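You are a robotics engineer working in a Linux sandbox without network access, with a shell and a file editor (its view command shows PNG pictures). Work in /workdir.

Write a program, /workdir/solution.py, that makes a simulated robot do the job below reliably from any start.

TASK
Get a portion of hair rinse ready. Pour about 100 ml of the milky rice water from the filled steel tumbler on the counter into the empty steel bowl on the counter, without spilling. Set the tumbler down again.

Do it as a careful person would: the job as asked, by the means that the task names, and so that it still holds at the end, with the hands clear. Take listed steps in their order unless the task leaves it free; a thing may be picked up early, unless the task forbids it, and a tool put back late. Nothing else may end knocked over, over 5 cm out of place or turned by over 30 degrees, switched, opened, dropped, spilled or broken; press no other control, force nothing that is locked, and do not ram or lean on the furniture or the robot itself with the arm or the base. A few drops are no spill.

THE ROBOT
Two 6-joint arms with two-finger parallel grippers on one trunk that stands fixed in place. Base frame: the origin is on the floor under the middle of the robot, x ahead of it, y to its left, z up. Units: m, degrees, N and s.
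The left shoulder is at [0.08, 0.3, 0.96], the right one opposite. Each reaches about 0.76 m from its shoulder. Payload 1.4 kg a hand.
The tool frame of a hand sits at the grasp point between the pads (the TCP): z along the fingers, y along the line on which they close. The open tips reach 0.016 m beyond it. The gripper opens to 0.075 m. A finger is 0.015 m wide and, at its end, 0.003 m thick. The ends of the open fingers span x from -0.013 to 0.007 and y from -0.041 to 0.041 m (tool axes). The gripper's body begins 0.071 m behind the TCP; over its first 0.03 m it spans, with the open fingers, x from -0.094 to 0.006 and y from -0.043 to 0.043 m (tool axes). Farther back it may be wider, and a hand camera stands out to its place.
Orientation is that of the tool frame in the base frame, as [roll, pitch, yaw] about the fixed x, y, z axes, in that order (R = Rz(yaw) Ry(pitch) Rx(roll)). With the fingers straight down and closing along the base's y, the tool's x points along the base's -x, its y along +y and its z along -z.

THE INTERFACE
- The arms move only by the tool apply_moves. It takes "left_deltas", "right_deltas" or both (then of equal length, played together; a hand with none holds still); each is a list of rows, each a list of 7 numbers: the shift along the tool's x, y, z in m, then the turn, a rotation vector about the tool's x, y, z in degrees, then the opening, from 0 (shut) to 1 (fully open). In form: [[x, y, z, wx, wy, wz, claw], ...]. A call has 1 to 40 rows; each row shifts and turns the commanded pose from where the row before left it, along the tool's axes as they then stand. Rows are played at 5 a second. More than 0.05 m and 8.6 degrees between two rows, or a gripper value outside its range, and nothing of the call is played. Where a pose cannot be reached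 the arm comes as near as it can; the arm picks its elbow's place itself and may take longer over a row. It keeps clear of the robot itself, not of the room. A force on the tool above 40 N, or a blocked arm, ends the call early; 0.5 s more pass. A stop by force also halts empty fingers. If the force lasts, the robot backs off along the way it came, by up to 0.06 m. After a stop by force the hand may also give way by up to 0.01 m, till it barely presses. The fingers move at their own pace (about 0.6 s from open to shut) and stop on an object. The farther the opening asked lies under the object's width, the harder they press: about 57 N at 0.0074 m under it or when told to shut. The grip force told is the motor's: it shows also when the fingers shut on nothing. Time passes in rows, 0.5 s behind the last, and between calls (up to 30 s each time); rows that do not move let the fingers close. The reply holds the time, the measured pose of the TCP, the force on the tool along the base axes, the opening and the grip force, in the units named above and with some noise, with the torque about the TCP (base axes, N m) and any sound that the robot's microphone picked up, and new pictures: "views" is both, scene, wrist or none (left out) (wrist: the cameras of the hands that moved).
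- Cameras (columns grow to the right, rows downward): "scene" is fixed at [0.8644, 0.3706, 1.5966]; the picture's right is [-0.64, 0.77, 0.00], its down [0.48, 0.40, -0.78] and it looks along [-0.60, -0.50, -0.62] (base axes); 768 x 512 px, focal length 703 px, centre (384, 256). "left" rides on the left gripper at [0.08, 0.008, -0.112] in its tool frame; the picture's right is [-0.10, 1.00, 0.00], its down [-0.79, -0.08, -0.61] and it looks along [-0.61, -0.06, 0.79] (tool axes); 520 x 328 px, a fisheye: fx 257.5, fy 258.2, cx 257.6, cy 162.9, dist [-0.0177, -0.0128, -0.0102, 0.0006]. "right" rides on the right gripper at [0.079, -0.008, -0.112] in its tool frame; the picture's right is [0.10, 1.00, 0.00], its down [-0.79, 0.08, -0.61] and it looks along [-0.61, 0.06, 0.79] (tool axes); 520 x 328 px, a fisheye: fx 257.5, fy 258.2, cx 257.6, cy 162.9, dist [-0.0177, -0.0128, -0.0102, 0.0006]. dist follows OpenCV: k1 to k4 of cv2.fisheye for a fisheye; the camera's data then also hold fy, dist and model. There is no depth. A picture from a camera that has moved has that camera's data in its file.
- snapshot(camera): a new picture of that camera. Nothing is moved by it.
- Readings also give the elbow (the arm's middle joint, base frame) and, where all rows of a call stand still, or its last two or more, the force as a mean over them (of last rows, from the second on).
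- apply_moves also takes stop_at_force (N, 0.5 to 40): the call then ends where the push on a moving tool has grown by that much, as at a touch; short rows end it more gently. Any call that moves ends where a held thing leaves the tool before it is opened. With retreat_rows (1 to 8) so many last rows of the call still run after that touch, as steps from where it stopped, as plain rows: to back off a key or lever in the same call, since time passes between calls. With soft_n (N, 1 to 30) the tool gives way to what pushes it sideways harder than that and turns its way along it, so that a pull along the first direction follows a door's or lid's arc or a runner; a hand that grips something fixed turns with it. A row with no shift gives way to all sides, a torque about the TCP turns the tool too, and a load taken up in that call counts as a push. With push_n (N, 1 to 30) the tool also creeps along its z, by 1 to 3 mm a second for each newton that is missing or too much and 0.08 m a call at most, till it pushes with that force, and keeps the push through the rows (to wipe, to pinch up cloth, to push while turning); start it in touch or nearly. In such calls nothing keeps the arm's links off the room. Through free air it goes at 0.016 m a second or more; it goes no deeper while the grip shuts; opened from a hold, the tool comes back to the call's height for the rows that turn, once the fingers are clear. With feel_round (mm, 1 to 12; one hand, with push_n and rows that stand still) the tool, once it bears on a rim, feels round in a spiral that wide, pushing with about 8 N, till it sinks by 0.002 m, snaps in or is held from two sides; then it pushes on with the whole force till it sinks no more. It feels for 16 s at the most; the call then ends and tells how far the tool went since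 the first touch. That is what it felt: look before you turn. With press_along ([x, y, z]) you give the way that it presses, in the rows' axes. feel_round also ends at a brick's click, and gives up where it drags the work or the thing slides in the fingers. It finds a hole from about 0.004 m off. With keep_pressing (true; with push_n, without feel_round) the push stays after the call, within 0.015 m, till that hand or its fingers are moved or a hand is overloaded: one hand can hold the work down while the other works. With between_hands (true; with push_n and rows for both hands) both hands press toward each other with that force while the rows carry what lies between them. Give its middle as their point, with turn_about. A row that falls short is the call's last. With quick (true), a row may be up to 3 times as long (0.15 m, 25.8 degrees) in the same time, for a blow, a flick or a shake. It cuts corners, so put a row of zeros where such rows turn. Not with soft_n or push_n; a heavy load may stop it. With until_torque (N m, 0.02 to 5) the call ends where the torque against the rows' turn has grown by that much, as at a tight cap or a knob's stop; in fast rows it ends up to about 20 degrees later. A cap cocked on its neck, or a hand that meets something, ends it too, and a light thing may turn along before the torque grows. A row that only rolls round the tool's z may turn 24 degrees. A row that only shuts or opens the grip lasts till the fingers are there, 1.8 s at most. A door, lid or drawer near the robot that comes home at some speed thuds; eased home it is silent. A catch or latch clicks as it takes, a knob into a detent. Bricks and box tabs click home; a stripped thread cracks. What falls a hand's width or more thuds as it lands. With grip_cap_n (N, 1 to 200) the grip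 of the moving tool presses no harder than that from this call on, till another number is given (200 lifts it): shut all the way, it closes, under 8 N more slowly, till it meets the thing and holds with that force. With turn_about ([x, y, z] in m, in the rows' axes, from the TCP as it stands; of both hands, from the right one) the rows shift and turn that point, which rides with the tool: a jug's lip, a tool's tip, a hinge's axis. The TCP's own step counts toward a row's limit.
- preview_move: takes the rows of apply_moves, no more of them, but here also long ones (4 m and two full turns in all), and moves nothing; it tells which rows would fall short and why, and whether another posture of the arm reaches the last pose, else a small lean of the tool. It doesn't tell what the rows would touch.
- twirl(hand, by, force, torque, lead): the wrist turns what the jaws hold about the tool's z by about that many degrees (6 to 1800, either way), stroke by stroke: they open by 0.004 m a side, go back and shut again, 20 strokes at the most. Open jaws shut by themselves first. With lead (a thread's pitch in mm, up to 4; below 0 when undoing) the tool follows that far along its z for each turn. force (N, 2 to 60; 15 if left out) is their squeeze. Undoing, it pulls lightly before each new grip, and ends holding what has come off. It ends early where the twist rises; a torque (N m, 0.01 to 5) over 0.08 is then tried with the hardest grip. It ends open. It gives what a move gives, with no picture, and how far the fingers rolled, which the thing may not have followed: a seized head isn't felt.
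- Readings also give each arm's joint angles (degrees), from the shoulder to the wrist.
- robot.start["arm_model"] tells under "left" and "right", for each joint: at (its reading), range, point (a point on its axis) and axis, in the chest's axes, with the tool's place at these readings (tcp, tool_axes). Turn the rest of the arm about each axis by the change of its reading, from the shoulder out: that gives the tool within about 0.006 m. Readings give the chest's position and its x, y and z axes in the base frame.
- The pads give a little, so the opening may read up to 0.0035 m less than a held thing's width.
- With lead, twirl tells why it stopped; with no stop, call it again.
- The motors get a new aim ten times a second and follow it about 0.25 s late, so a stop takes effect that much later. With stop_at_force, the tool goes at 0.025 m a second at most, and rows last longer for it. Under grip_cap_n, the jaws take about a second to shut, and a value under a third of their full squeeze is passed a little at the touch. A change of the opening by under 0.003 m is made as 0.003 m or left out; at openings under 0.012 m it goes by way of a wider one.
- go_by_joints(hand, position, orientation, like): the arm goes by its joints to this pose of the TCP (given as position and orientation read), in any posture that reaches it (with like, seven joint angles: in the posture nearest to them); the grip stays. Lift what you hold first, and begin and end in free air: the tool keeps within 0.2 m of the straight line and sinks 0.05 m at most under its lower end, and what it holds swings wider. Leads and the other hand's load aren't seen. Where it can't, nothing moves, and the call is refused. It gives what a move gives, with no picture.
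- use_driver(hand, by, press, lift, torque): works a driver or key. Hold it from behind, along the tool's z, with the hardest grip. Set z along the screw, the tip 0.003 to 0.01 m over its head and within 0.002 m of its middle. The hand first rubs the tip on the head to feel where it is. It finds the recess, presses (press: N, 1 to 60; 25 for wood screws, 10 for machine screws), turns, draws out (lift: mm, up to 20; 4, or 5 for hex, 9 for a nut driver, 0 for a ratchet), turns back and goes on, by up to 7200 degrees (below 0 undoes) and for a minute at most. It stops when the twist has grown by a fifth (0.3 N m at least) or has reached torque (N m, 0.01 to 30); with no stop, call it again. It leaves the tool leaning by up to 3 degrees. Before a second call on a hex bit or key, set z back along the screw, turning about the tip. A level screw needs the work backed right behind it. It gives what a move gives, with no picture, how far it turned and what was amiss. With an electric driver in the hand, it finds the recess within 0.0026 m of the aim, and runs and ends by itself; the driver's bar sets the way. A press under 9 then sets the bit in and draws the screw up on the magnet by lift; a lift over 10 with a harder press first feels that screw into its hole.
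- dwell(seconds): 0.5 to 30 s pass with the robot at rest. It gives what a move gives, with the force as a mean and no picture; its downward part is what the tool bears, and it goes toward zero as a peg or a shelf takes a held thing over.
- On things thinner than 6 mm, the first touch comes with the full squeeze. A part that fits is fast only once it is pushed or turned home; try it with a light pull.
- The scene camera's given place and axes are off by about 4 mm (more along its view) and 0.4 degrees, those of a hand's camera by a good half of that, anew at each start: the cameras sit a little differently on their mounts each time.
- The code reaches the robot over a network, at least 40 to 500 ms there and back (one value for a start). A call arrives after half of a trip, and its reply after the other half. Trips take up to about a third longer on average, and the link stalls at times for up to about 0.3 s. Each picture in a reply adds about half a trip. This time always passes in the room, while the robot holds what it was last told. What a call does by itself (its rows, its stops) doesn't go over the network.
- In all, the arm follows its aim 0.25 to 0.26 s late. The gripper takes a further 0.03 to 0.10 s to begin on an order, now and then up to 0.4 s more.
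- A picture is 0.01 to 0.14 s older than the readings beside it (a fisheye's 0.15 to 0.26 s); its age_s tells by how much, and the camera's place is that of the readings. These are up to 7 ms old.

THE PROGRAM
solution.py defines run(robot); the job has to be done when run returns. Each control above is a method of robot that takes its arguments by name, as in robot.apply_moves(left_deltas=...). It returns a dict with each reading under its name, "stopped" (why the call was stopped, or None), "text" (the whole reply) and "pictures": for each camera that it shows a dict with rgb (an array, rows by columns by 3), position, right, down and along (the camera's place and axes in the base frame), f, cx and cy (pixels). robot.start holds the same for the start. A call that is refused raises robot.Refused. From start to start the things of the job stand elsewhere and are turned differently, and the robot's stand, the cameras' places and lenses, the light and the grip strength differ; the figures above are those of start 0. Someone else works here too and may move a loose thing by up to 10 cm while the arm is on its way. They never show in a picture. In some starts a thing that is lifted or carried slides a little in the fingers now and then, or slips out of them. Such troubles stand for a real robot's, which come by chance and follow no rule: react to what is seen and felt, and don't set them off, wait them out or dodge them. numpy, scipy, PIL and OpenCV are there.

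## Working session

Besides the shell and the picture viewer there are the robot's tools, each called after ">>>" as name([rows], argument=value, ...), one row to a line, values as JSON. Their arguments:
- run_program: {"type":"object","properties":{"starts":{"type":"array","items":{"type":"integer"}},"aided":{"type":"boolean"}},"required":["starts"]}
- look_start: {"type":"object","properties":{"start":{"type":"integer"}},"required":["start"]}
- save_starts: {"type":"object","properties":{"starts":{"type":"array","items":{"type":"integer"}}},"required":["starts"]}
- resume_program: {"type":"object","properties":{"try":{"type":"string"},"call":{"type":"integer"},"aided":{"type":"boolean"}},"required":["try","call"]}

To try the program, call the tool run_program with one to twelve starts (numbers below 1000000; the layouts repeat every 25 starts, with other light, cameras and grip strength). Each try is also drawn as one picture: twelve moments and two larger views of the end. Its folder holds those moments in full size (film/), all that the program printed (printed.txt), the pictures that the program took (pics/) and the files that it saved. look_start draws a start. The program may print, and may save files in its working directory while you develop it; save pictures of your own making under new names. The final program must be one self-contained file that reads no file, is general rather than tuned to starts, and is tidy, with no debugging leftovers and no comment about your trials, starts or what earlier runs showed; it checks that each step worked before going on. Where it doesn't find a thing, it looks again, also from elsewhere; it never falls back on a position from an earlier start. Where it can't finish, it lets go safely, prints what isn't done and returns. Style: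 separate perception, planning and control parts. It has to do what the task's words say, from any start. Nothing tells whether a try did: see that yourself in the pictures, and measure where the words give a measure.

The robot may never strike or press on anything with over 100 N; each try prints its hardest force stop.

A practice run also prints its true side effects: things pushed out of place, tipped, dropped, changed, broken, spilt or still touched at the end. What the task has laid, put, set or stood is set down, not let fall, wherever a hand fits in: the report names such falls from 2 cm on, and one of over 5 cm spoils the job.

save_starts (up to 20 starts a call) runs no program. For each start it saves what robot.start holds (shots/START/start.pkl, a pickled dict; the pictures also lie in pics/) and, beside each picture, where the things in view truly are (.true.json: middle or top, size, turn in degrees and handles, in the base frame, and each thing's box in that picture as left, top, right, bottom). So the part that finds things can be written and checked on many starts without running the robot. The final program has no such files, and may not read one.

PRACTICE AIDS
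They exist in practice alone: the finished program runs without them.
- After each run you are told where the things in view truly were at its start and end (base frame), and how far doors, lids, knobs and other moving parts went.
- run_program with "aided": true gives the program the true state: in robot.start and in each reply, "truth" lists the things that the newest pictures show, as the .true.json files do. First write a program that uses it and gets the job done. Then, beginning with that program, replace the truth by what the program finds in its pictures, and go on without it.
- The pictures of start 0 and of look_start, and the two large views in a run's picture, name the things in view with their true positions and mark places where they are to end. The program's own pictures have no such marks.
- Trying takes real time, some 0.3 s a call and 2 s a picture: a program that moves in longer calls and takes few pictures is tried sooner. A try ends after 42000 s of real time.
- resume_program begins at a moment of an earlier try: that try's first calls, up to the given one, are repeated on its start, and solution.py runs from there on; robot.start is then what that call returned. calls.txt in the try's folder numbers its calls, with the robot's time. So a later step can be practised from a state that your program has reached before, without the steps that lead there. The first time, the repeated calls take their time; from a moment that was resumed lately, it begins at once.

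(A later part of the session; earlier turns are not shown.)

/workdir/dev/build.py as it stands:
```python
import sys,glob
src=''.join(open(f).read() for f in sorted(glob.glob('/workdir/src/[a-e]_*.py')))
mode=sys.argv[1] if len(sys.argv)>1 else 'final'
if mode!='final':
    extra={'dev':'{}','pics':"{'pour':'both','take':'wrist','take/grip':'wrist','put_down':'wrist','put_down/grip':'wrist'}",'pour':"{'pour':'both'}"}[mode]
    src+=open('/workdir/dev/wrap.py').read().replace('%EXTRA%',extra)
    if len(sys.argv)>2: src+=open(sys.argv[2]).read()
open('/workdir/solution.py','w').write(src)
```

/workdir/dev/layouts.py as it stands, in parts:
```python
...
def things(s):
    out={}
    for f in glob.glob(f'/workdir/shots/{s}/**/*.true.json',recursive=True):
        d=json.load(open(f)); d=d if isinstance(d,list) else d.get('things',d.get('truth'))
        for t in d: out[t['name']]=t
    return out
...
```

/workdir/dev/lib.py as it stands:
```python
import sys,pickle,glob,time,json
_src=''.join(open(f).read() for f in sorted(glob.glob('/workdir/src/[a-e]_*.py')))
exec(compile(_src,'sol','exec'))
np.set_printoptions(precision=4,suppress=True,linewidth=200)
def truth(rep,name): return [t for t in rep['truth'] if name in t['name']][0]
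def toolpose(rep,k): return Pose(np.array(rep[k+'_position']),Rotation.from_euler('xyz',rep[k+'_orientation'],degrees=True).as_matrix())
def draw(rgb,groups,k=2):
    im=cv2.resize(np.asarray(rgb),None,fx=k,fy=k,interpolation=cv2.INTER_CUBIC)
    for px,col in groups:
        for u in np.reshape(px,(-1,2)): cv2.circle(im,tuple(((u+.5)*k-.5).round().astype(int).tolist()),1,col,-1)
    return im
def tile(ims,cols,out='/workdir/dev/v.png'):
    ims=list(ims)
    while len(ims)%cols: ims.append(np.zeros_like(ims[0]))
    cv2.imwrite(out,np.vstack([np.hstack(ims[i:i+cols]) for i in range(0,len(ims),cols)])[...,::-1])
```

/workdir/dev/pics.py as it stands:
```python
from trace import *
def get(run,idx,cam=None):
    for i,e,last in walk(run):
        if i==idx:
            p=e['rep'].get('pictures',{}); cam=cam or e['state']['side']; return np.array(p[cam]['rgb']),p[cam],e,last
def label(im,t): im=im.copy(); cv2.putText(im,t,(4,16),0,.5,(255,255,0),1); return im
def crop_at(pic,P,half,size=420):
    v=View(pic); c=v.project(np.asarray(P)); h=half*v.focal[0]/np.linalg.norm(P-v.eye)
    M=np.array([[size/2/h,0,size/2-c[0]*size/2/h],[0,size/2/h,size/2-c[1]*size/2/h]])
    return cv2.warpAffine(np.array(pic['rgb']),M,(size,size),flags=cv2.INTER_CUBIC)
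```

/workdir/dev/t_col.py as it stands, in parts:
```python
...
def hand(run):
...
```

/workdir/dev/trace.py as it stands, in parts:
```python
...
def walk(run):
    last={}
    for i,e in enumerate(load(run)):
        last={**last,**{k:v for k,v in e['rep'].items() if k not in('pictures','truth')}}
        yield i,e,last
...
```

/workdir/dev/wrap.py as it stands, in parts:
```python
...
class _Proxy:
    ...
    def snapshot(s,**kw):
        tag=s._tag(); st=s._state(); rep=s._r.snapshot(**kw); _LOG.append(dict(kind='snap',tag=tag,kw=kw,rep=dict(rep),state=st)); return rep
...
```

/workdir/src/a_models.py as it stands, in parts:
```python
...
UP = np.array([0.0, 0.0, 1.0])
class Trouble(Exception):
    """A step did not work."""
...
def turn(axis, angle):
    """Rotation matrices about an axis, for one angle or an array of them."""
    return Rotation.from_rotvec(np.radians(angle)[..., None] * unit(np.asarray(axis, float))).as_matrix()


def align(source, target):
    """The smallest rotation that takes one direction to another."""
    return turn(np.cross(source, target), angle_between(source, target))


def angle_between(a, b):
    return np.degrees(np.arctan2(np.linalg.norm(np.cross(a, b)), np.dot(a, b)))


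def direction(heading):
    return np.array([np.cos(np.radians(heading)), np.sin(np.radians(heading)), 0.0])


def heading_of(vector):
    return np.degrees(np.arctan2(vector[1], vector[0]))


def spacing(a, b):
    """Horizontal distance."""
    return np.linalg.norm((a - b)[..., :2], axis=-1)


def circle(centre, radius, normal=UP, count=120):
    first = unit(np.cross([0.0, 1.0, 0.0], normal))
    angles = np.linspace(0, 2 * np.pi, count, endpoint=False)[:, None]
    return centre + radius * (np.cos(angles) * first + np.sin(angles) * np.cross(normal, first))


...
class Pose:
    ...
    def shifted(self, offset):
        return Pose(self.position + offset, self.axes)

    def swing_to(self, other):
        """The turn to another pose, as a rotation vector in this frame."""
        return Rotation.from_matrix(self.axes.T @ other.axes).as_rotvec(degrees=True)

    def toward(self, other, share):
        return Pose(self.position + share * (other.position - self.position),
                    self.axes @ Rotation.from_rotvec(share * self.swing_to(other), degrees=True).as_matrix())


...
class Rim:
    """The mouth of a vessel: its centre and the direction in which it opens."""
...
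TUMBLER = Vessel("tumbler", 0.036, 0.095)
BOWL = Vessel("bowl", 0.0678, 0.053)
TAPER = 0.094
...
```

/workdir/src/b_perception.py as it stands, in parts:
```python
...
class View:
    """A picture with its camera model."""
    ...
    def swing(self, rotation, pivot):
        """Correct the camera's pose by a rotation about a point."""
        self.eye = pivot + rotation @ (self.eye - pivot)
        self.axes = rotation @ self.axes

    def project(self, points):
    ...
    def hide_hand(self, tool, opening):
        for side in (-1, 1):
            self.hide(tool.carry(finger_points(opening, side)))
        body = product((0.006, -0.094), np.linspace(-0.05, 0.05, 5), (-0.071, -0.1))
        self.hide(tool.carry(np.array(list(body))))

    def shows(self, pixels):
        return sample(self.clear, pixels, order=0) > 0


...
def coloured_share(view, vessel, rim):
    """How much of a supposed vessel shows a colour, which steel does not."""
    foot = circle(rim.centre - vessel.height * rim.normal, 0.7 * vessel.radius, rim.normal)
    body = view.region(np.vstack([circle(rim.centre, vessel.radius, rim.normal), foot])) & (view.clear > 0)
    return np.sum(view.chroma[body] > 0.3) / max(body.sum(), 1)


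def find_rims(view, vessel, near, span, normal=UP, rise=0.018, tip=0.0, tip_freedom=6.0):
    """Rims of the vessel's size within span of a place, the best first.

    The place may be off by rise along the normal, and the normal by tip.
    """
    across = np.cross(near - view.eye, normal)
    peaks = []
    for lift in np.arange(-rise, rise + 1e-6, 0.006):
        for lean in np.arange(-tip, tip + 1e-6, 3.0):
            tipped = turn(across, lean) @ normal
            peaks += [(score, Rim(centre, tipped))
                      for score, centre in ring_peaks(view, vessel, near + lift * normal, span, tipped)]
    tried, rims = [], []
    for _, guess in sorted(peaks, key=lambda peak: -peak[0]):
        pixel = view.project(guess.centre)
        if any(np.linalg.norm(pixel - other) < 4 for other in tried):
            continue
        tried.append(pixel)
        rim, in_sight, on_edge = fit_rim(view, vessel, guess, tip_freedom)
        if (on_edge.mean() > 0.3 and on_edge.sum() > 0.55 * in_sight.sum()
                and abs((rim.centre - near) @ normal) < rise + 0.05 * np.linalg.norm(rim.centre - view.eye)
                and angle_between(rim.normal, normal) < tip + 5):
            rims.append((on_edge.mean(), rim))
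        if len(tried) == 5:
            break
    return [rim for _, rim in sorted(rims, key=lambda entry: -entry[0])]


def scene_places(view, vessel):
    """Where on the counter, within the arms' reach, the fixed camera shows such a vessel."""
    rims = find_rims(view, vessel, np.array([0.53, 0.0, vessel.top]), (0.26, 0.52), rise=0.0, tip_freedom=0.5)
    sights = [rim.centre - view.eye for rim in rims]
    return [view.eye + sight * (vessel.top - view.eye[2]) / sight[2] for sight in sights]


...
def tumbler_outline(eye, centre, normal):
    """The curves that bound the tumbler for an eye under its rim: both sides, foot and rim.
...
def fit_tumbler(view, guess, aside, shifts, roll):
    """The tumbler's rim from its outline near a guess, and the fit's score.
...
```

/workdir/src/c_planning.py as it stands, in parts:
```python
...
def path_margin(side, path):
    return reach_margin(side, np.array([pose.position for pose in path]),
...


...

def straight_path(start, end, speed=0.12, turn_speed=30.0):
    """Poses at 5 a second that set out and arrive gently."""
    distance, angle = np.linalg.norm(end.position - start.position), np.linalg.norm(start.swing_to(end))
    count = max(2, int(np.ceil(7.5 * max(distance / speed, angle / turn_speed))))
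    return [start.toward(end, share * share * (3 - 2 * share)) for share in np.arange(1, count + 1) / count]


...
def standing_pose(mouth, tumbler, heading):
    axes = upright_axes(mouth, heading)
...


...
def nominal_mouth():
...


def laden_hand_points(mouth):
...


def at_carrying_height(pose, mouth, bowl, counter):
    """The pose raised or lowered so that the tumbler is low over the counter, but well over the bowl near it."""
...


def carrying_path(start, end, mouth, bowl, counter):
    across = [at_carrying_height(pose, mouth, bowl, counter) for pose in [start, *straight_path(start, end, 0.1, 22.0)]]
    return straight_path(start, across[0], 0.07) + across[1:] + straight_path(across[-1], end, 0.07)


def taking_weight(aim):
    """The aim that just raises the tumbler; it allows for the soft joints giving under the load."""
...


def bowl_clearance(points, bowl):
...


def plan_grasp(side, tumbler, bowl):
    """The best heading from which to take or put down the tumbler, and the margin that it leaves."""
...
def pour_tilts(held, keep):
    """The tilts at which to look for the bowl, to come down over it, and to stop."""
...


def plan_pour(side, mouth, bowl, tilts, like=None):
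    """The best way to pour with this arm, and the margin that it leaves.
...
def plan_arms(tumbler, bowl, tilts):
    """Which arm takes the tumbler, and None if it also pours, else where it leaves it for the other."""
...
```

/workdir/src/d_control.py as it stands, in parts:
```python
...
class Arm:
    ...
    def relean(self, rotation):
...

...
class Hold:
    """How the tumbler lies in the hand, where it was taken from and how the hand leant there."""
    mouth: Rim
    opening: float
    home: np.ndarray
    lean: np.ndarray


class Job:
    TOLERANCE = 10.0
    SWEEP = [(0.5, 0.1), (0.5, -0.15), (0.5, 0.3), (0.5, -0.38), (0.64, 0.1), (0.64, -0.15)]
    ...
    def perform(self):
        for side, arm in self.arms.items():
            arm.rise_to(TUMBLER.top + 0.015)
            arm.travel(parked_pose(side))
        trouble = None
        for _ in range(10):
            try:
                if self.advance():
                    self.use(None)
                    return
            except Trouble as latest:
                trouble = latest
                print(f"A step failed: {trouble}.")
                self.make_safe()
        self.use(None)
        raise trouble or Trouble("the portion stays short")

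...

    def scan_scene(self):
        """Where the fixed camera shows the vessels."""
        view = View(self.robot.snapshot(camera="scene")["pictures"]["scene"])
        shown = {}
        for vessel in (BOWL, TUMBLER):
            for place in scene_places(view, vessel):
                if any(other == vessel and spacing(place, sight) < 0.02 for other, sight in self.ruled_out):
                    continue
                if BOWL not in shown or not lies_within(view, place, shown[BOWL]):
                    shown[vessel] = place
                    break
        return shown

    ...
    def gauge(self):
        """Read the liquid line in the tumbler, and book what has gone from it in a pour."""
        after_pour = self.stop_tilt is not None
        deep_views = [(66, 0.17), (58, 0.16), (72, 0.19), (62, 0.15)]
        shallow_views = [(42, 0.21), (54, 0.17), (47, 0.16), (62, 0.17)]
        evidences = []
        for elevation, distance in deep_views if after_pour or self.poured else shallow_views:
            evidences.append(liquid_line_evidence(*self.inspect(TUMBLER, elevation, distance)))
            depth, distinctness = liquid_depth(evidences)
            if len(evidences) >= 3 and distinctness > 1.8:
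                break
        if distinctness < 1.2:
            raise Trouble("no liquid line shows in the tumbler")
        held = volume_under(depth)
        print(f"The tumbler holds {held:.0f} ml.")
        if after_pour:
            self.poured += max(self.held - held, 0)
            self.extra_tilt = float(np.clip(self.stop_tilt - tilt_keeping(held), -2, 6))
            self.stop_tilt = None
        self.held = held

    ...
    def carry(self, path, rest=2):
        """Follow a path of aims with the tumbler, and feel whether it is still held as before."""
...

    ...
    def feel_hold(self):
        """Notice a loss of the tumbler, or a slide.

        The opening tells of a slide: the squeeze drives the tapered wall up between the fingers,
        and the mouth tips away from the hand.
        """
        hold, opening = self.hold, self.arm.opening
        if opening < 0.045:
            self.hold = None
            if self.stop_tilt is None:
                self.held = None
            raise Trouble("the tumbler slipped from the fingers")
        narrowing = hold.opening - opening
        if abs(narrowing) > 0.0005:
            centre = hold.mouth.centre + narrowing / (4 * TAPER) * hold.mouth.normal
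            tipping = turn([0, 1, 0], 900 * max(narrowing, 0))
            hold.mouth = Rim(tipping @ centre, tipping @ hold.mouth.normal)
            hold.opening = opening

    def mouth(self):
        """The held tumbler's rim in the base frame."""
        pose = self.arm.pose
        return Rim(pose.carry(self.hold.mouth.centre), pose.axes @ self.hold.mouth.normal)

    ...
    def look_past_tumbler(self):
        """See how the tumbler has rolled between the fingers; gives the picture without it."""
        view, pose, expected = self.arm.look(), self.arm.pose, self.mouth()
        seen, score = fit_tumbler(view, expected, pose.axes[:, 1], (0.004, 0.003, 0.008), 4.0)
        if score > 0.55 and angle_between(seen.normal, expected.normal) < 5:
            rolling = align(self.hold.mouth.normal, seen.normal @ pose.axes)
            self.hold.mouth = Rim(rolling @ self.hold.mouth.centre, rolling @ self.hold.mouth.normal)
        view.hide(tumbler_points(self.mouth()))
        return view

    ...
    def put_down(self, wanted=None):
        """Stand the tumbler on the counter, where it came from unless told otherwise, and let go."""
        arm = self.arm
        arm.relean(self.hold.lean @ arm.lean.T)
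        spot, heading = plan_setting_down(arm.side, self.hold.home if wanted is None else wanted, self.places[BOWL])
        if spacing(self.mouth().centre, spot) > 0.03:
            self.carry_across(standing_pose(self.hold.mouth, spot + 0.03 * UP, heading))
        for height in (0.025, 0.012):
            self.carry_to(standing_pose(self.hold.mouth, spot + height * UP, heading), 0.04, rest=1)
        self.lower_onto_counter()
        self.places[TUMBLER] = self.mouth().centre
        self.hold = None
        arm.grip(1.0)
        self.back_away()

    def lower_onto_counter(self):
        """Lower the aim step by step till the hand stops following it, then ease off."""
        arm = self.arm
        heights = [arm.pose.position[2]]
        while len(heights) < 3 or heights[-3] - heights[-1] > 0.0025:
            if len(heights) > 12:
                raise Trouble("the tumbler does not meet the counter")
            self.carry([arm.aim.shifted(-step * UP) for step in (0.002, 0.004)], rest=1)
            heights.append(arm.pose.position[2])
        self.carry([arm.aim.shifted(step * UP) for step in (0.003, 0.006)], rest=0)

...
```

View /workdir/dev/v.png

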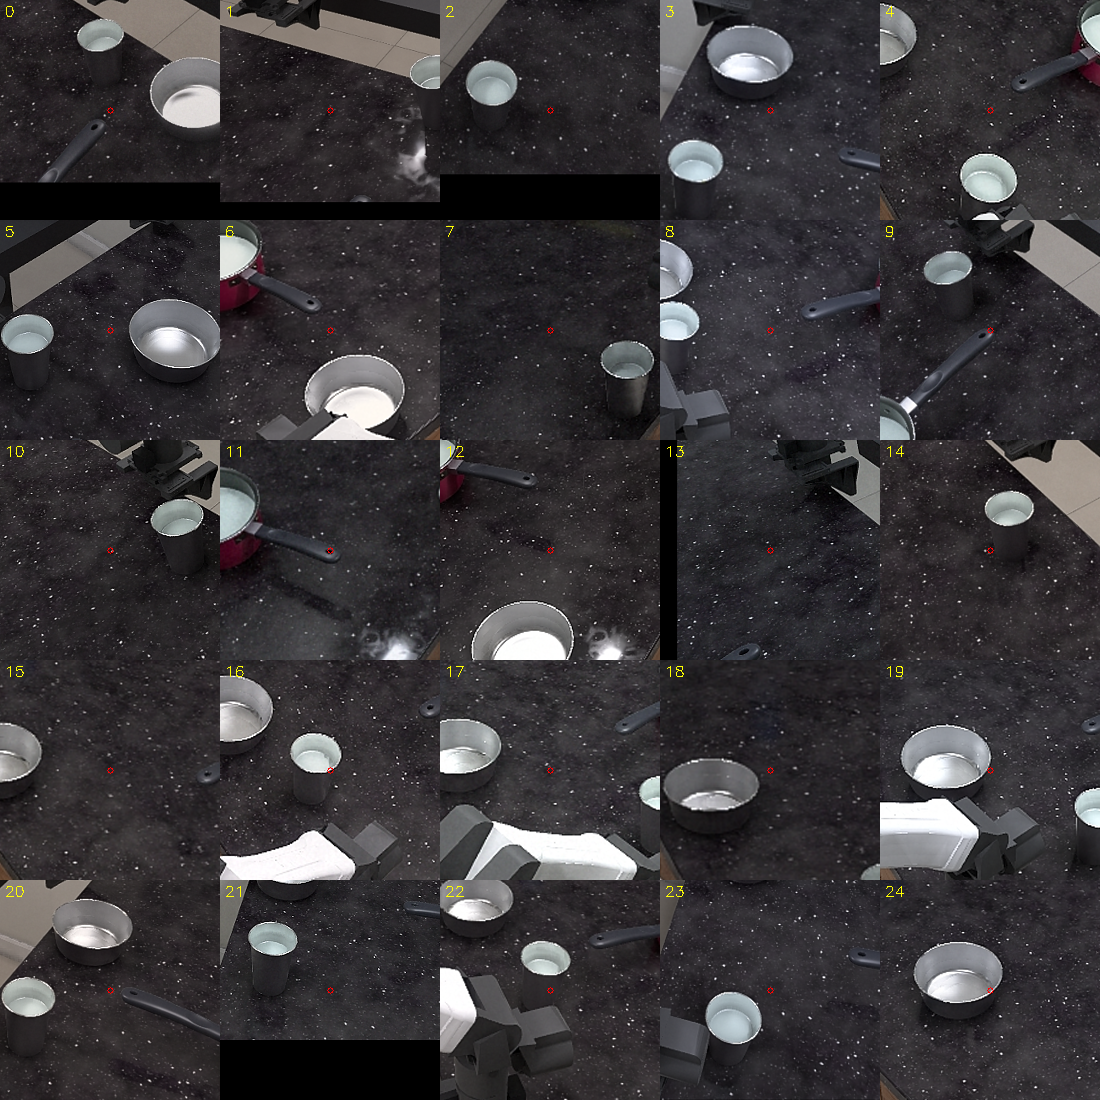

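```bash
cd /workdir && python3 - <<'E'
def sub(f,a,b):
    s=open(f).read(); assert s.count(a)==1,(f,a,s.count(a)); open(f,'w').write(s.replace(a,b))
C,P,B='src/d_control.py','src/c_planning.py','src/b_perception.py'
sub(B,'''                and angle_between(rim.normal, normal) < tip + 5):
''','''                and angle_between(rim.normal, normal) < tip + 5 and coloured_share(view, vessel, rim) < 0.12):
''')
sub(B,'''    sights = [rim.centre - view.eye for rim in rims]
''','''    sights = [rim.centre - view.eye for rim in rims
              if view.shows(view.project(circle(rim.centre, vessel.radius))).mean() > 0.7]
''')
sub(P,'''def straight_path(start, end, speed=0.12, turn_speed=30.0):
    """Poses at 5 a second that set out and arrive gently."""
    distance, angle = np.linalg.norm(end.position - start.position), np.linalg.norm(start.swing_to(end))
    count = max(2, int(np.ceil(7.5 * max(distance / speed, angle / turn_speed))))
    return [start.toward(end, share * share * (3 - 2 * share)) for share in np.arange(1, count + 1) / count]
''','''def gentle_shares(start, end, speed, turn_speed):
    """Shares of the way between two poses, at 5 a second, that set out and arrive gently."""
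    distance, angle = np.linalg.norm(end.position - start.position), np.linalg.norm(start.swing_to(end))
    count = max(2, int(np.ceil(7.5 * max(distance / speed, angle / turn_speed))))
    times = np.arange(1, count + 1) / count
    return times * times * (3 - 2 * times)


def straight_path(start, end, speed=0.12, turn_speed=30.0):
    return [start.toward(end, share) for share in gentle_shares(start, end, speed, turn_speed)]
''')
sub(P,'''    across = [at_carrying_height(pose, mouth, bowl, counter) for pose in [start, *straight_path(start, end, 0.1, 22.0)]]
''','''    """A way at carrying height that bends toward the counter's front, away from the things at its back."""
    depths = np.array([pose.carry(mouth.centre)[0] for pose in (start, end)])
    behind = np.minimum(depths - min(*depths, bowl[0]), 0.4 * spacing(start.position, end.position))
    across = []
    for share in [0.0, *gentle_shares(start, end, 0.1, 22.0)]:
        weights = np.array([1 - share, share])
        pose = start.toward(end, share).shifted(-behind @ (weights - weights ** 3) * direction(0))
        across.append(at_carrying_height(pose, mouth, bowl, counter))
''')
# start picture first
sub(C,'''        for side, arm in self.arms.items():
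            arm.rise_to''','''        self.places = self.read_scene(self.robot.start)
        self.scene_sights = dict(self.places)
        for side, arm in self.arms.items():
            arm.rise_to''')
sub(C,'''    def scan_scene(self):
        """Where the fixed camera shows the vessels."""
        view = View(self.robot.snapshot(camera="scene")["pictures"]["scene"])
''','''    def scan_scene(self):
        return self.read_scene(self.robot.snapshot(camera="scene"))

    def read_scene(self, reply):
        """Where the fixed camera shows the vessels."""
        view = View(reply["pictures"]["scene"])
''')
sub(C,'''        if distinctness < 1.2:
            raise''','''        if distinctness < 1.2:
            self.ruled_out.append((TUMBLER, self.places.pop(TUMBLER)))
            raise''')
sub(C,'''(72, 0.19), (62, 0.15)]''','''(72, 0.19), (62, 0.15), (54, 0.19), (76, 0.16)]''')
sub(C,'''(47, 0.16), (62, 0.17)]''','''(47, 0.16), (62, 0.17), (37, 0.18), (58, 0.21)]''')
# doubtful hold
sub(C,'''    lean: np.ndarray


class Job''','''    lean: np.ndarray
    sure: bool = True


class Job''')
sub(C,'''        """Notice a loss of the tumbler, or a slide.

        The opening tells of a slide: the squeeze drives the tapered wall up between the fingers,
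        and the mouth tips away from the hand.
        """''','''        """Notice from the opening a loss of the tumbler, or a slide.

        Where it narrows, the squeeze has driven the tapered wall up between the fingers, and the
        mouth tips away from the hand. Where it widens, the tumbler has dropped some way.
        """''')
sub(C,'''        if abs(narrowing) > 0.0005:
''','''        if narrowing < -0.0012:
            self.doubt_hold()
        elif abs(narrowing) > 0.0005:
''')
sub(C,'''    def mouth(self):''','''    def doubt_hold(self):
        if self.hold.sure:
            self.hold.sure = False
            raise Trouble("the tumbler has shifted in the fingers")

    def mouth(self):''')
sub(C,'''        if score > 0.55 and angle_between(seen.normal, expected.normal) < 5:
            rolling = align(self.hold.mouth.normal, seen.normal @ pose.axes)
            self.hold.mouth = Rim(rolling @ self.hold.mouth.centre, rolling @ self.hold.mouth.normal)
''','''        if (score < 0.48 or angle_between(seen.normal, expected.normal) > 6
                or abs((seen.centre - expected.centre) @ expected.normal) > 0.015):
            self.doubt_hold()
        rolling = align(self.hold.mouth.normal, seen.normal @ pose.axes)
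        self.hold.mouth = Rim(rolling @ self.hold.mouth.centre, rolling @ self.hold.mouth.normal)
''')
sub(C,'''        arm.relean(self.hold.lean @ arm.lean.T)
''','''        arm.relean(self.hold.lean @ arm.lean.T)
        if not self.hold.sure:
            self.hold.mouth = Rim(np.zeros(3), self.hold.mouth.normal)
            if spacing(arm.pose.position, self.places[BOWL]) > 0.15:
                wanted = np.r_[arm.pose.position[:2], self.hold.home[2]]
''')
sub(C,'''        """Stand the tumbler on the counter, where it came from unless told otherwise, and let go."""
''','''        """Stand the tumbler on the counter, where it came from unless told otherwise, and let go.

        An unsure hold is reckoned as one by the very rim, and is carried no farther than need be.
        """
''')
sub(C,'len(heights) > 12','len(heights) > 24')
E
cd dev; cat > t_route.py <<'E'
from lib import *
from layouts import things
tilts=pour_tilts(130,30); m=nominal_mouth()
for s in range(25):
    t=things(s); T=np.r_[t['steel tumbler']['centre'][:2],.975]; B=np.r_[t['steel bowl']['centre'][:2],.933]
    k,spot=plan_arms(T,B,tilts); legs=[]
    g=lambda k,p,z=0: standing_pose(m,p+z*UP,plan_grasp(k,p,B)[0])
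    if spot is not None: legs.append((k,g(k,T),g(k,spot,.03))); T=spot; k='left' if k=='right' else 'right'
    p,_=plan_pour(k,m,B,tilts); legs+=[(k,g(k,T),p.pose(m,B,0.,1.)),(k,p.pose(m,B,tilts[0],1.),g(k,T,.03))]
    o=f'{s}'
    for k,a,b in legs:
        path=carrying_path(a,b,m,B,.88); P=np.array([q.carry(m.centre) for q in path]); pts=[q.carry(laden_hand_points(m)) for q in path]
        v=np.diff(P,axis=0)*5; acc=np.linalg.norm(np.diff(v[:,:2],axis=0)*5,axis=1).max()
        o+=f" | {k[0]} n{len(path)} m{path_margin(k,[taking_weight(q) for q in path])*1000:.0f}/{path_margin(k,path)*1000:.0f} v{np.linalg.norm(v,axis=1).max():.2f} a{acc:.2f} bowl{min(bowl_clearance(x,B) for x in pts)*1000:.0f} low{np.mean([x[:,2].min()<.915 for x in pts]):.1f}"
        if s==9: o+=f" tip{min(spacing(x[x[:,2]<.975],np.array([.498,-.039,0])).min() if (x[:,2]<.975).any() else 1 for x in pts)*1000:.0f}"
    print(o)
E
python3 t_route.py; cat > t_held2.py <<'E'
from pics import *
for run in ('007_start7','007_start8','008_start9'):
    o=run; m=None
    for i,e,l in walk(run):
        st=e.get('state')
        if not st or st.get('mouth') is None: m=None; continue
        k=st['side']; w=l[k+'_width']
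        if m is None: m=Rim(*st['mouth']); w0=wprev
        nar=w0-w
        if e['kind']=='snap' and e['tag'].endswith('see_bowl'):
            c=m.centre+nar/(4*TAPER)*m.normal; R=turn([0,1,0],900*max(nar,0)); mm=Rim(R@c,R@m.normal)
            P=toolpose(l,k); P=Pose(P.position,st['lean']@P.axes)
            v=View(e['rep']['pictures'][k]); v.swing(st['lean'],P.position); v.hide_hand(P,w)
            ex=Rim(P.carry(mm.centre),P.axes@mm.normal)
            seen,sc=fit_tumbler(v,ex,P.axes[:,1],(.004,.003,.008),4.)
            o+=f' | nar{nar*1000:.1f} {sc:.2f} ax{(seen.centre-ex.centre)@ex.normal*1000:.0f} r{angle_between(seen.normal,ex.normal):.0f}'
        continue
    print(o)
E
sed -i "s/if not st or st.get('mouth') is None: m=None; continue/if not st or st.get('mouth') is None:\n            m=None; wprev=l[st['side']+'_width'] if st else None; continue/" t_held2.py; python3 t_held2.py
```

```text
0 | r n16 m65/61 v0.08 a0.15 bowl33 low0.2 | r n18 m72/66 v0.07 a0.08 bowl43 low0.1
1 | l n28 m65/57 v0.09 a0.09 bowl32 low0.1 | l n26 m72/64 v0.09 a0.09 bowl32 low0.0
2 | r n16 m76/84 v0.10 a0.15 bowl87 low1.0 | l n28 m62/69 v0.10 a0.09 bowl32 low0.2 | l n29 m59/66 v0.09 a0.08 bowl32 low0.2
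3 | r n21 m51/46 v0.11 a0.09 bowl33 low0.6 | r n23 m55/49 v0.08 a0.08 bowl43 low0.7
4 | l n37 m52/58 v0.12 a0.06 bowl32 low0.4 | l n38 m48/55 v0.12 a0.06 bowl32 low0.4
5 | r n18 m55/50 v0.10 a0.16 bowl33 low0.4 | r n19 m59/53 v0.08 a0.14 bowl43 low0.6
6 | r n11 m87/96 v0.09 a0.17 bowl61 low0.7 | l n28 m49/57 v0.09 a0.08 bowl32 low0.1 | l n26 m49/57 v0.09 a0.08 bowl32 low0.0
7 | r n11 m79/75 v0.07 a0.17 bowl193 low1.0 | l n35 m66/73 v0.12 a0.06 bowl32 low0.4 | l n36 m62/70 v0.11 a0.06 bowl32 low0.4
8 | r n16 m53/63 v0.07 a0.14 bowl32 low0.2 | r n19 m49/60 v0.06 a0.06 bowl42 low0.1
9 | r n29 m61/60 v0.11 a0.09 bowl33 low0.6 tip48 | r n28 m49/60 v0.10 a0.10 bowl43 low0.7 tip42
10 | r n25 m19/29 v0.12 a0.10 bowl32 low0.6 | r n25 m28/38 v0.10 a0.09 bowl42 low0.6
11 | r n18 m101/98 v0.09 a0.12 bowl136 low1.0 | l n31 m60/67 v0.11 a0.07 bowl32 low0.3 | l n32 m56/63 v0.11 a0.07 bowl32 low0.3
12 | l n36 m55/62 v0.11 a0.06 bowl32 low0.4 | l n37 m51/59 v0.11 a0.06 bowl33 low0.4
13 | l n27 m51/45 v0.09 a0.09 bowl32 low0.1 | l n25 m58/52 v0.09 a0.08 bowl32 low0.1
14 | l n35 m50/60 v0.11 a0.09 bowl32 low0.5 | l n36 m46/57 v0.10 a0.09 bowl37 low0.5
15 | r n16 m103/100 v0.10 a0.14 bowl136 low1.0 | l n31 m64/71 v0.11 a0.07 bowl32 low0.3 | l n32 m60/68 v0.11 a0.07 bowl32 low0.3
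16 | r n15 m92/88 v0.08 a0.15 bowl33 low0.2 | r n19 m80/92 v0.07 a0.07 bowl43 low0.1
17 | r n25 m16/25 v0.11 a0.13 bowl32 low0.6 | r n26 m24/34 v0.09 a0.12 bowl42 low0.7
18 | r n26 m59/54 v0.11 a0.12 bowl33 low0.6 | r n24 m68/62 v0.11 a0.14 bowl43 low0.7
19 | r n20 m85/80 v0.11 a0.16 bowl33 low0.5 | r n20 m90/85 v0.09 a0.16 bowl43 low0.6
20 | r n18 m67/62 v0.11 a0.11 bowl33 low0.5 | r n19 m70/65 v0.09 a0.10 bowl43 low0.6
21 | l n32 m61/53 v0.11 a0.08 bowl32 low0.4 | l n33 m68/60 v0.11 a0.07 bowl32 low0.4
22 | r n11 m86/95 v0.09 a0.21 bowl63 low0.7 | l n28 m44/52 v0.10 a0.10 bowl32 low0.1 | l n27 m44/52 v0.09 a0.09 bowl32 low0.0
23 | r n27 m50/60 v0.11 a0.08 bowl32 low0.6 | r n25 m46/57 v0.10 a0.10 bowl42 low0.7
24 | r n28 m60/55 v0.11 a0.08 bowl33 low0.6 | r n27 m64/58 v0.10 a0.08 bowl43 low0.7
007_start7 | nar2.1 0.80 ax0 r1 | nar2.1 0.75 ax-0 r1 | nar5.2 0.75 ax3 r0
007_start8 | nar0.0 0.82 ax2 r1 | nar0.0 0.78 ax2 r1 | nar3.3 0.86 ax0 r1
008_start9 | nar0.0 0.76 ax1 r0 | nar0.0 0.75 ax1 r0 | nar0.8 0.72 ax-0 r0
```

```bash
cd /workdir && python3 dev/build.py dev && python3 -c "import ast;ast.parse(open('solution.py').read())"
```

```text
(no output)
```

>>> run_program(starts=[24,34,11,26,27,28,29,31,32,33,35,36], aided=true)

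```text
start 24: the program ran to its end; ended at 138 s after 56 calls; force stops 0; side effects: none; picture: runs/012_start24/film.png
truly, at the start (base frame, m): steel tumbler middle [0.473, -0.349, 0.928], turned -160.0 degrees; steel bowl middle [0.503, 0.044, 0.906], turned 11.0 degrees; right pot cupboard door middle [0.354, 0.251, 0.475], turned to 0.0 degrees (shut 0.0, open 94.0); left store cupboard door middle [0.354, -0.661, 0.475], turned to 0.0 degrees (shut 0.0, open 94.0); kitchen scale tare button middle [0.606, 0.557, 0.899], slid to -0.0 (shut 0.0, open 0.002); comb middle [0.7, -0.595, 0.882], turned -4.0 degrees; teaspoon middle [0.68, -0.525, 0.887], turned 7.0 degrees
truly, at the end (base frame, m): steel tumbler middle [0.483, -0.349, 0.928], turned -161.0 degrees; steel bowl middle [0.503, 0.044, 0.906], turned 11.0 degrees; kitchen scale tare button middle [0.606, 0.557, 0.899], slid to -0.0 (shut 0.0, open 0.002)
truly, parts that move: right pot cupboard door turns from 0 (shut) to 94 (open) degrees: 0 at the start, 0 to 0 on the way, 0 at the end; left store cupboard door turns from 0 (shut) to 94 (open) degrees: 0 at the start, 0 to 0 on the way, 0 at the end; kitchen scale tare button slides from 0 (shut) to 2 (open) mm: -0 at the start, -0 to -0 on the way, -0 at the end; top drawer unit drawer slides from 0 (shut) to 475 (open) mm: 0 at the start, 0 to 0 on the way, 0 at the end; spray button slides from 0 (shut) to 6 (open) mm: -0 at the start, -0 to -0 on the way, -0 at the end; second drawer unit drawer slides from 0 (shut) to 475 (open) mm: 0 at the start, 0 to 0 on the way, 0 at the end
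The tumbler holds 131 ml.
The tumbler holds 26 ml.
Done: about 104 ml are in the bowl, and the tumbler stands on the counter.

start 34: the program ran to its end; ended at 132 s after 55 calls; force stops 0; side effects: none; picture: runs/012_start34/film.png
truly, at the start (base frame, m): steel tumbler middle [0.473, -0.17, 0.928], turned -162.0 degrees; steel bowl middle [0.395, 0.213, 0.906], turned -105.0 degrees; top drawer unit drawer middle [0.552, -0.225, 0.755], slid to 0.0 (shut 0.0, open 0.475); kitchen scale tare button middle [0.606, 0.557, 0.899], slid to -0.0 (shut 0.0, open 0.002); second drawer unit drawer middle [0.552, -0.225, 0.605], slid to 0.0 (shut 0.0, open 0.475); right pot cupboard door middle [0.354, 0.251, 0.475], turned to 0.0 degrees (shut 0.0, open 94.0)
truly, at the end (base frame, m): steel tumbler middle [0.481, -0.167, 0.928], turned -162.0 degrees; steel bowl middle [0.395, 0.213, 0.906], turned -105.0 degrees; kitchen scale tare button middle [0.606, 0.557, 0.899], slid to -0.0 (shut 0.0, open 0.002)
truly, parts that move: top drawer unit drawer slides from 0 (shut) to 475 (open) mm: 0 at the start, 0 to 0 on the way, 0 at the end; kitchen scale tare button slides from 0 (shut) to 2 (open) mm: -0 at the start, -0 to -0 on the way, -0 at the end; second drawer unit drawer slides from 0 (shut) to 475 (open) mm: 0 at the start, 0 to 0 on the way, 0 at the end; right pot cupboard door turns from 0 (shut) to 94 (open) degrees: 0 at the start, 0 to 0 on the way, 0 at the end
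The tumbler holds 133 ml.
The tumbler holds 34 ml.
Done: about 99 ml are in the bowl, and the tumbler stands on the counter.

start 11: the program ran to its end; ended at 201 s after 82 calls; force stops 0; side effects: none; picture: runs/012_start11/film.png
truly, at the start (base frame, m): steel tumbler middle [0.586, -0.221, 0.928], turned 6.0 degrees; steel bowl middle [0.585, 0.18, 0.906], turned 5.0 degrees; top drawer unit drawer middle [0.752, -0.225, 0.755], slid to 0.0 (shut 0.0, open 0.475); right pot cupboard door middle [0.554, 0.251, 0.475], turned to 0.0 degrees (shut 0.0, open 94.0)
truly, at the end (base frame, m): steel tumbler middle [0.589, -0.069, 0.928], turned 23.0 degrees; steel bowl middle [0.585, 0.18, 0.906], turned 5.0 degrees
truly, parts that move: top drawer unit drawer slides from 0 (shut) to 475 (open) mm: 0 at the start, 0 to 0 on the way, 0 at the end; right pot cupboard door turns from 0 (shut) to 94 (open) degrees: 0 at the start, 0 to 0 on the way, 0 at the end; second drawer unit drawer slides from 0 (shut) to 475 (open) mm: 0 at the start, 0 to 0 on the way, 0 at the end; kitchen scale tare button slides from 0 (shut) to 2 (open) mm: -0 at the start, -0 to -0 on the way, -0 at the end
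The tumbler holds 128 ml.
The tumbler holds 25 ml.
Done: about 103 ml are in the bowl, and the tumbler stands on the counter.

start 26: the program ran to its end; ended at 144 s after 54 calls; force stops 0; side effects: none; picture: runs/012_start26/film.png
truly, at the start (base frame, m): steel tumbler middle [0.439, 0.068, 0.928], turned 6.0 degrees; steel bowl middle [0.454, 0.221, 0.906], turned -110.0 degrees; top drawer unit drawer middle [0.602, -0.225, 0.755], slid to 0.0 (shut 0.0, open 0.475); second drawer unit drawer middle [0.602, -0.225, 0.605], slid to 0.0 (shut 0.0, open 0.475); right pot cupboard door middle [0.404, 0.251, 0.475], turned to 0.0 degrees (shut 0.0, open 94.0); kitchen scale tare button middle [0.656, 0.557, 0.899], slid to -0.0 (shut 0.0, open 0.002)
truly, at the end (base frame, m): steel tumbler middle [0.442, 0.064, 0.928], turned 6.0 degrees; steel bowl middle [0.454, 0.221, 0.906], turned -110.0 degrees
truly, parts that move: top drawer unit drawer slides from 0 (shut) to 475 (open) mm: 0 at the start, 0 to 0 on the way, 0 at the end; second drawer unit drawer slides from 0 (shut) to 475 (open) mm: 0 at the start, 0 to 0 on the way, 0 at the end; right pot cupboard door turns from 0 (shut) to 94 (open) degrees: 0 at the start, 0 to 0 on the way, 0 at the end; kitchen scale tare button slides from 0 (shut) to 2 (open) mm: -0 at the start, -0 to -0 on the way, -0 at the end
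The tumbler holds 131 ml.
The tumbler holds 33 ml.
Done: about 98 ml are in the bowl, and the tumbler stands on the counter.

start 27: the program ran to its end; ended at 195 s after 84 calls; force stops 0; side effects: none; picture: runs/012_start27/film.png
truly, at the start (base frame, m): steel tumbler middle [0.617, -0.159, 0.928], turned -136.0 degrees; steel bowl middle [0.597, 0.171, 0.906], turned -140.0 degrees; top drawer unit drawer middle [0.752, -0.325, 0.755], slid to 0.0 (shut 0.0, open 0.475); kitchen scale tare button middle [0.806, 0.457, 0.899], slid to -0.0 (shut 0.0, open 0.002)
truly, at the end (base frame, m): steel tumbler middle [0.613, -0.025, 0.928], turned -124.0 degrees; steel bowl middle [0.597, 0.171, 0.906], turned -140.0 degrees
truly, parts that move: top drawer unit drawer slides from 0 (shut) to 475 (open) mm: 0 at the start, 0 to 0 on the way, 0 at the end; kitchen scale tare button slides from 0 (shut) to 2 (open) mm: -0 at the start, -0 to -0 on the way, -0 at the end; second drawer unit drawer slides from 0 (shut) to 475 (open) mm: 0 at the start, 0 to 0 on the way, 0 at the end
The tumbler holds 135 ml.
The tumbler holds 28 ml.
Done: about 107 ml are in the bowl, and the tumbler stands on the counter.

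start 28: the program ran to its end; ended at 144 s after 56 calls; force stops 0; side effects: none; picture: runs/012_start28/film.png
truly, at the start (base frame, m): steel tumbler middle [0.424, -0.187, 0.928], turned -155.0 degrees; steel bowl middle [0.418, 0.097, 0.906], turned 75.0 degrees; top drawer unit drawer middle [0.552, -0.225, 0.755], slid to 0.0 (shut 0.0, open 0.475); second drawer unit drawer middle [0.552, -0.225, 0.605], slid to 0.0 (shut 0.0, open 0.475); right pot cupboard door middle [0.354, 0.251, 0.475], turned to 0.0 degrees (shut 0.0, open 94.0); teaspoon middle [0.68, -0.525, 0.887], turned 7.0 degrees; kitchen scale tare button middle [0.606, 0.557, 0.899], slid to -0.0 (shut 0.0, open 0.002); strainer middle [0.703, -0.422, 0.9], turned -170.0 degrees
truly, at the end (base frame, m): steel tumbler middle [0.434, -0.182, 0.928], turned -155.0 degrees; steel bowl middle [0.418, 0.097, 0.906], turned 75.0 degrees; kitchen scale tare button middle [0.606, 0.557, 0.899], slid to -0.0 (shut 0.0, open 0.002)
truly, parts that move: top drawer unit drawer slides from 0 (shut) to 475 (open) mm: 0 at the start, 0 to 0 on the way, 0 at the end; second drawer unit drawer slides from 0 (shut) to 475 (open) mm: 0 at the start, 0 to 0 on the way, 0 at the end; right pot cupboard door turns from 0 (shut) to 94 (open) degrees: 0 at the start, 0 to 0 on the way, 0 at the end; kitchen scale tare button slides from 0 (shut) to 2 (open) mm: -0 at the start, -0 to -0 on the way, -0 at the end
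The tumbler holds 127 ml.
The tumbler holds 28 ml.
Done: about 99 ml are in the bowl, and the tumbler stands on the counter.

start 29: the program ran to its end; ended at 154 s after 58 calls; force stops 0; side effects: none; picture: runs/012_start29/film.png
truly, at the start (base frame, m): steel tumbler middle [0.523, -0.151, 0.928], turned -18.0 degrees; steel bowl middle [0.527, 0.176, 0.906], turned 170.0 degrees; top drawer unit drawer middle [0.652, -0.225, 0.755], slid to 0.0 (shut 0.0, open 0.475); second drawer unit drawer middle [0.652, -0.225, 0.605], slid to 0.0 (shut 0.0, open 0.475); kitchen scale tare button middle [0.706, 0.557, 0.899], slid to -0.0 (shut 0.0, open 0.002); right pot cupboard door middle [0.454, 0.251, 0.475], turned to 0.0 degrees (shut 0.0, open 94.0); strainer middle [0.803, -0.422, 0.9], turned -170.0 degrees
truly, at the end (base frame, m): steel tumbler middle [0.537, -0.151, 0.928], turned -13.0 degrees; steel bowl middle [0.527, 0.176, 0.906], turned 171.0 degrees
truly, parts that move: top drawer unit drawer slides from 0 (shut) to 475 (open) mm: 0 at the start, 0 to 0 on the way, 0 at the end; second drawer unit drawer slides from 0 (shut) to 475 (open) mm: 0 at the start, 0 to 0 on the way, 0 at the end; kitchen scale tare button slides from 0 (shut) to 2 (open) mm: -0 at the start, -0 to -0 on the way, -0 at the end; right pot cupboard door turns from 0 (shut) to 94 (open) degrees: 0 at the start, 0 to 0 on the way, 0 at the end
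The tumbler holds 135 ml.
The tumbler holds 30 ml.
Done: about 106 ml are in the bowl, and the tumbler stands on the counter.

start 31: the program ran to its end; ended at 209 s after 86 calls; force stops 0; side effects: none; picture: runs/012_start31/film.png
truly, at the start (base frame, m): steel tumbler middle [0.594, -0.1, 0.928], turned 119.0 degrees; steel bowl middle [0.604, 0.122, 0.906], turned -86.0 degrees; top drawer unit drawer middle [0.752, -0.125, 0.755], slid to 0.0 (shut 0.0, open 0.475); right pot cupboard door middle [0.554, 0.351, 0.475], turned to 0.0 degrees (shut 0.0, open 94.0)
truly, at the end (base frame, m): steel tumbler middle [0.603, -0.036, 0.928], turned 126.0 degrees; steel bowl middle [0.604, 0.122, 0.906], turned -86.0 degrees
truly, parts that move: top drawer unit drawer slides from 0 (shut) to 475 (open) mm: 0 at the start, 0 to 0 on the way, 0 at the end; right pot cupboard door turns from 0 (shut) to 94 (open) degrees: 0 at the start, 0 to 0 on the way, 0 at the end; second drawer unit drawer slides from 0 (shut) to 475 (open) mm: 0 at the start, 0 to 0 on the way, 0 at the end
The tumbler holds 135 ml.
The tumbler holds 33 ml.
Done: about 102 ml are in the bowl, and the tumbler stands on the counter.

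start 32: the program ran to its end; ended at 354 s after 145 calls; force stops 0; side effects: none; picture: runs/012_start32/film.png
truly, at the start (base frame, m): steel tumbler middle [0.518, -0.184, 0.928], turned -175.0 degrees; steel bowl middle [0.571, 0.171, 0.906], turned -42.0 degrees; top drawer unit drawer middle [0.702, -0.375, 0.755], slid to 0.0 (shut 0.0, open 0.475); second drawer unit drawer middle [0.702, -0.375, 0.605], slid to 0.0 (shut 0.0, open 0.475)
truly, at the end (base frame, m): steel tumbler middle [0.536, -0.152, 0.928], turned -171.0 degrees; steel bowl middle [0.571, 0.171, 0.906], turned -42.0 degrees
truly, parts that move: top drawer unit drawer slides from 0 (shut) to 475 (open) mm: 0 at the start, 0 to 0 on the way, 0 at the end; second drawer unit drawer slides from 0 (shut) to 475 (open) mm: 0 at the start, 0 to 0 on the way, 0 at the end; kitchen scale tare button slides from 0 (shut) to 2 (open) mm: -0 at the start, -0 to -0 on the way, -0 at the end
The tumbler holds 122 ml.
A step failed: the tumbler is not in front of the fingers.
A step failed: the tumbler is not in front of the fingers.
A step failed: the tumbler is not in front of the fingers.
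A step failed: the tumbler is not in front of the fingers.
A step failed: the tumbler is not in front of the fingers.
A step failed: the tumbler is not in front of the fingers.
The tumbler holds 16 ml.
Done: about 107 ml are in the bowl, and the tumbler stands on the counter.

start 33: the program ran to its end; ended at 132 s after 55 calls; force stops 0; side effects: none; picture: runs/012_start33/film.png
truly, at the start (base frame, m): steel tumbler middle [0.575, -0.099, 0.928], turned -92.0 degrees; steel bowl middle [0.595, 0.049, 0.906], turned -119.0 degrees; top drawer unit drawer middle [0.752, -0.325, 0.755], slid to 0.0 (shut 0.0, open 0.475); kitchen scale tare button middle [0.806, 0.457, 0.899], slid to -0.0 (shut 0.0, open 0.002)
truly, at the end (base frame, m): steel tumbler middle [0.581, -0.101, 0.928], turned -91.0 degrees; steel bowl middle [0.595, 0.049, 0.906], turned -119.0 degrees
truly, parts that move: top drawer unit drawer slides from 0 (shut) to 475 (open) mm: 0 at the start, 0 to 0 on the way, 0 at the end; kitchen scale tare button slides from 0 (shut) to 2 (open) mm: -0 at the start, -0 to -0 on the way, -0 at the end; second drawer unit drawer slides from 0 (shut) to 475 (open) mm: 0 at the start, 0 to 0 on the way, 0 at the end
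The tumbler holds 129 ml.
The tumbler holds 25 ml.
Done: about 104 ml are in the bowl, and the tumbler stands on the counter.

start 35: the program ran to its end; ended at 129 s after 55 calls; force stops 0; side effects: none; picture: runs/012_start35/film.png
truly, at the start (base frame, m): steel tumbler middle [0.523, -0.184, 0.928], turned 29.0 degrees; steel bowl middle [0.527, 0.147, 0.906], turned 87.0 degrees; top drawer unit drawer middle [0.652, -0.425, 0.755], slid to 0.0 (shut 0.0, open 0.475); second drawer unit drawer middle [0.652, -0.425, 0.605], slid to 0.0 (shut 0.0, open 0.475); kitchen scale middle [0.79, 0.415, 0.889], turned -88.0 degrees; left pot cupboard door middle [0.454, 0.449, 0.475], turned to 0.0 degrees (shut 0.0, open 94.0)
truly, at the end (base frame, m): steel tumbler middle [0.529, -0.184, 0.928], turned 29.0 degrees; steel bowl middle [0.527, 0.147, 0.906], turned 88.0 degrees
truly, parts that move: top drawer unit drawer slides from 0 (shut) to 475 (open) mm: 0 at the start, 0 to 0 on the way, 0 at the end; second drawer unit drawer slides from 0 (shut) to 475 (open) mm: 0 at the start, 0 to 0 on the way, 0 at the end; left pot cupboard door turns from 0 (shut) to 94 (open) degrees: 0 at the start, 0 to 0 on the way, 0 at the end
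The tumbler holds 129 ml.
The tumbler holds 27 ml.
Done: about 102 ml are in the bowl, and the tumbler stands on the counter.

start 36: the program ran to its end; ended at 205 s after 85 calls; force stops 0; side effects: none; picture: runs/012_start36/film.png
truly, at the start (base frame, m): steel tumbler middle [0.586, -0.221, 0.928], turned 6.0 degrees; steel bowl middle [0.585, 0.18, 0.906], turned 5.0 degrees; top drawer unit drawer middle [0.752, -0.225, 0.755], slid to 0.0 (shut 0.0, open 0.475); right pot cupboard door middle [0.554, 0.251, 0.475], turned to 0.0 degrees (shut 0.0, open 94.0)
truly, at the end (base frame, m): steel tumbler middle [0.585, -0.046, 0.928], turned 25.0 degrees; steel bowl middle [0.585, 0.18, 0.906], turned 5.0 degrees
truly, parts that move: top drawer unit drawer slides from 0 (shut) to 475 (open) mm: 0 at the start, 0 to 0 on the way, 0 at the end; right pot cupboard door turns from 0 (shut) to 94 (open) degrees: 0 at the start, 0 to 0 on the way, 0 at the end; second drawer unit drawer slides from 0 (shut) to 475 (open) mm: 0 at the start, 0 to 0 on the way, 0 at the end; kitchen scale tare button slides from 0 (shut) to 2 (open) mm: -0 at the start, -0 to -0 on the way, -0 at the end
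The tumbler holds 132 ml.
The tumbler holds 31 ml.
Done: about 101 ml are in the bowl, and the tumbler stands on the counter.
```

```bash
cd /workdir/dev && python3 t_sum.py '012*' | cut -c1-170; cat > t_pre.py <<'E'
from pics import *
import os
ims=[]
for d in sorted(sum((glob.glob('/workdir/runs/'+a) for a in sys.argv[1:]),[])):
    run=os.path.basename(d); o=run; L=list(walk(run))
    for n,(i,e,l) in enumerate(L):
        st=e.get('state')
        if e['kind']=='snap' and e['tag']=='take' and toolpose(l,st['side']).position[2]<.99:
            k=st['side']; P=toolpose(l,k); P=Pose(P.position,st['lean']@P.axes); pic=e['rep']['pictures'][k]
            v=View(pic); v.swing(st['lean'],P.position); v.hide_hand(P,l[k+'_width'])
            pl=st['places']['tumbler']; aside=direction(heading_of(P.axes[:,2])+90)
            seen,sc=fit_tumbler(v,Rim(pl,UP),aside,(.004,.004,.004),1.)
            o+=f' | {i}{k[0]} {sc:.2f} {((seen.centre-pl)*1000).round().astype(int)}'
            if sc<.58: ims.append(label(draw(np.clip(np.array(pic['rgb'])*1.8,0,255).astype(np.uint8),[(v.project(tumbler_outline(v.eye,seen.centre,seen.normal))[:,::4],(255,0,0))],1),f'{run} {i} {sc:.2f}'))
    print(o)
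if ims: tile(ims[:6],2)
E
python3 t_pre.py '011*' '012*'
```

```text
012_start11 held [128.0, 25.0] l aim 73.1 read 72.9 true 72 byTilt 96 byGauge 103 rel [ 5.  5. -4.] [63.1, 61.7, 59.5] []
012_start24 held [131.0, 26.0] r aim 72.4 read 72.4 true 73 byTilt 103 byGauge 105 rel [0. 1. 4.] [63.1] []
012_start26 held [131.0, 33.0] l aim 72.4 read 72.4 true 71 byTilt 95 byGauge 98 rel [ 1. -3. -8.] [63.4] []
012_start27 held [135.0, 28.0] l aim 71.3 read 71.5 true 72 byTilt 103 byGauge 107 rel [-1. -4.  6.] [64.0, 63.4] []
012_start28 held [127.0, 28.0] r aim 73.5 read 73.6 true 73 byTilt 99 byGauge 99 rel [-4. -2.  1.] [64.2] []
012_start29 held [135.0, 30.0] r aim 71.1 read 70.8 true 72 byTilt 103 byGauge 105 rel [ 1.  4. -4.] [64.4, 63.6, 63.2, 62.8, 61.6] []
012_start31 held [135.0, 33.0] l aim 71.3 read 71.6 true 72 byTilt 103 byGauge 102 rel [-0. -2. -1.] [63.6, 63.2] []
012_start32 held [122.0, 16.0] l aim 74.9 read 75.0 true 75 byTilt 100 byGauge 106 rel [  5.   6. -12.] [64.8, 63.0, 62.6] ['A step failed: the tumbler is not in front of
012_start33 held [129.0, 25.0] r aim 72.9 read 73.1 true 75 byTilt 107 byGauge 104 rel [10.  3. -4.] [63.4] []
012_start34 held [133.0, 34.0] r aim 71.8 read 71.6 true 72 byTilt 101 byGauge 99 rel [-2.  1.  2.] [63.4] []
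012_start35 held [129.0, 27.0] r aim 72.9 read 72.8 true 73 byTilt 101 byGauge 102 rel [-1. -2. -2.] [65.1] []
012_start36 held [132.0, 31.0] l aim 72.0 read 72.0 true 72 byTilt 100 byGauge 101 rel [2. 0. 0.] [63.2, 64.5] []
011_start11 | 19r 0.77 [0 0 3] | 45l 0.78 [ 4 -2 -3]
011_start13 | 18l 0.70 [ 5 -1 -1]
011_start14 | 19l 0.75 [-2 -1  1]
011_start2 | 19r 0.72 [ 3  2 -1] | 47l 0.83 [ 2 -1 -1]
011_start21 | 19l 0.84 [ 0 -4 -2]
011_start22 | 19r 0.68 [ 4  2 -2] | 46l 0.78 [ 5 -4 -4]
011_start23 | 19r 0.77 [ 3 -1  0]
011_start24
012_start11 | 17r 0.79 [0 1 3] | 44l 0.77 [ 4 -2 -3]
012_start24 | 17r 0.86 [0 0 2]
012_start26 | 17l 0.79 [ 5 -4 -3]
012_start27 | 17r 0.69 [ 3  2 -1] | 44l 0.81 [ 1 -2 -1]
012_start28 | 17r 0.73 [ 4 -2  0]
012_start29 | 20r 0.75 [ 3  3 -1]
012_start31 | 21r 0.71 [ 2  4 -1] | 47l 0.73 [ 2 -1 -1]
012_start32 | 21r 0.77 [1 1 1] | 45l 0.48 [12  4 -6] | 55l 0.49 [ 8  6 -4] | 65l 0.47 [ 9  8 -4] | 75l 0.47 [ 8  8 -3] | 85l 0.58 [16  3 -6] | 95l 0.48 [10  7 -4] | 105l 0.61 [12  3 -5]
012_start33 | 17r 0.73 [2 1 0]
012_start34 | 17r 0.74 [0 1 1]
012_start35 | 17r 0.67 [ 4  1 -3]
012_start36 | 17r 0.79 [-1  0  1] | 45l 0.80 [ 2 -2  0]
```

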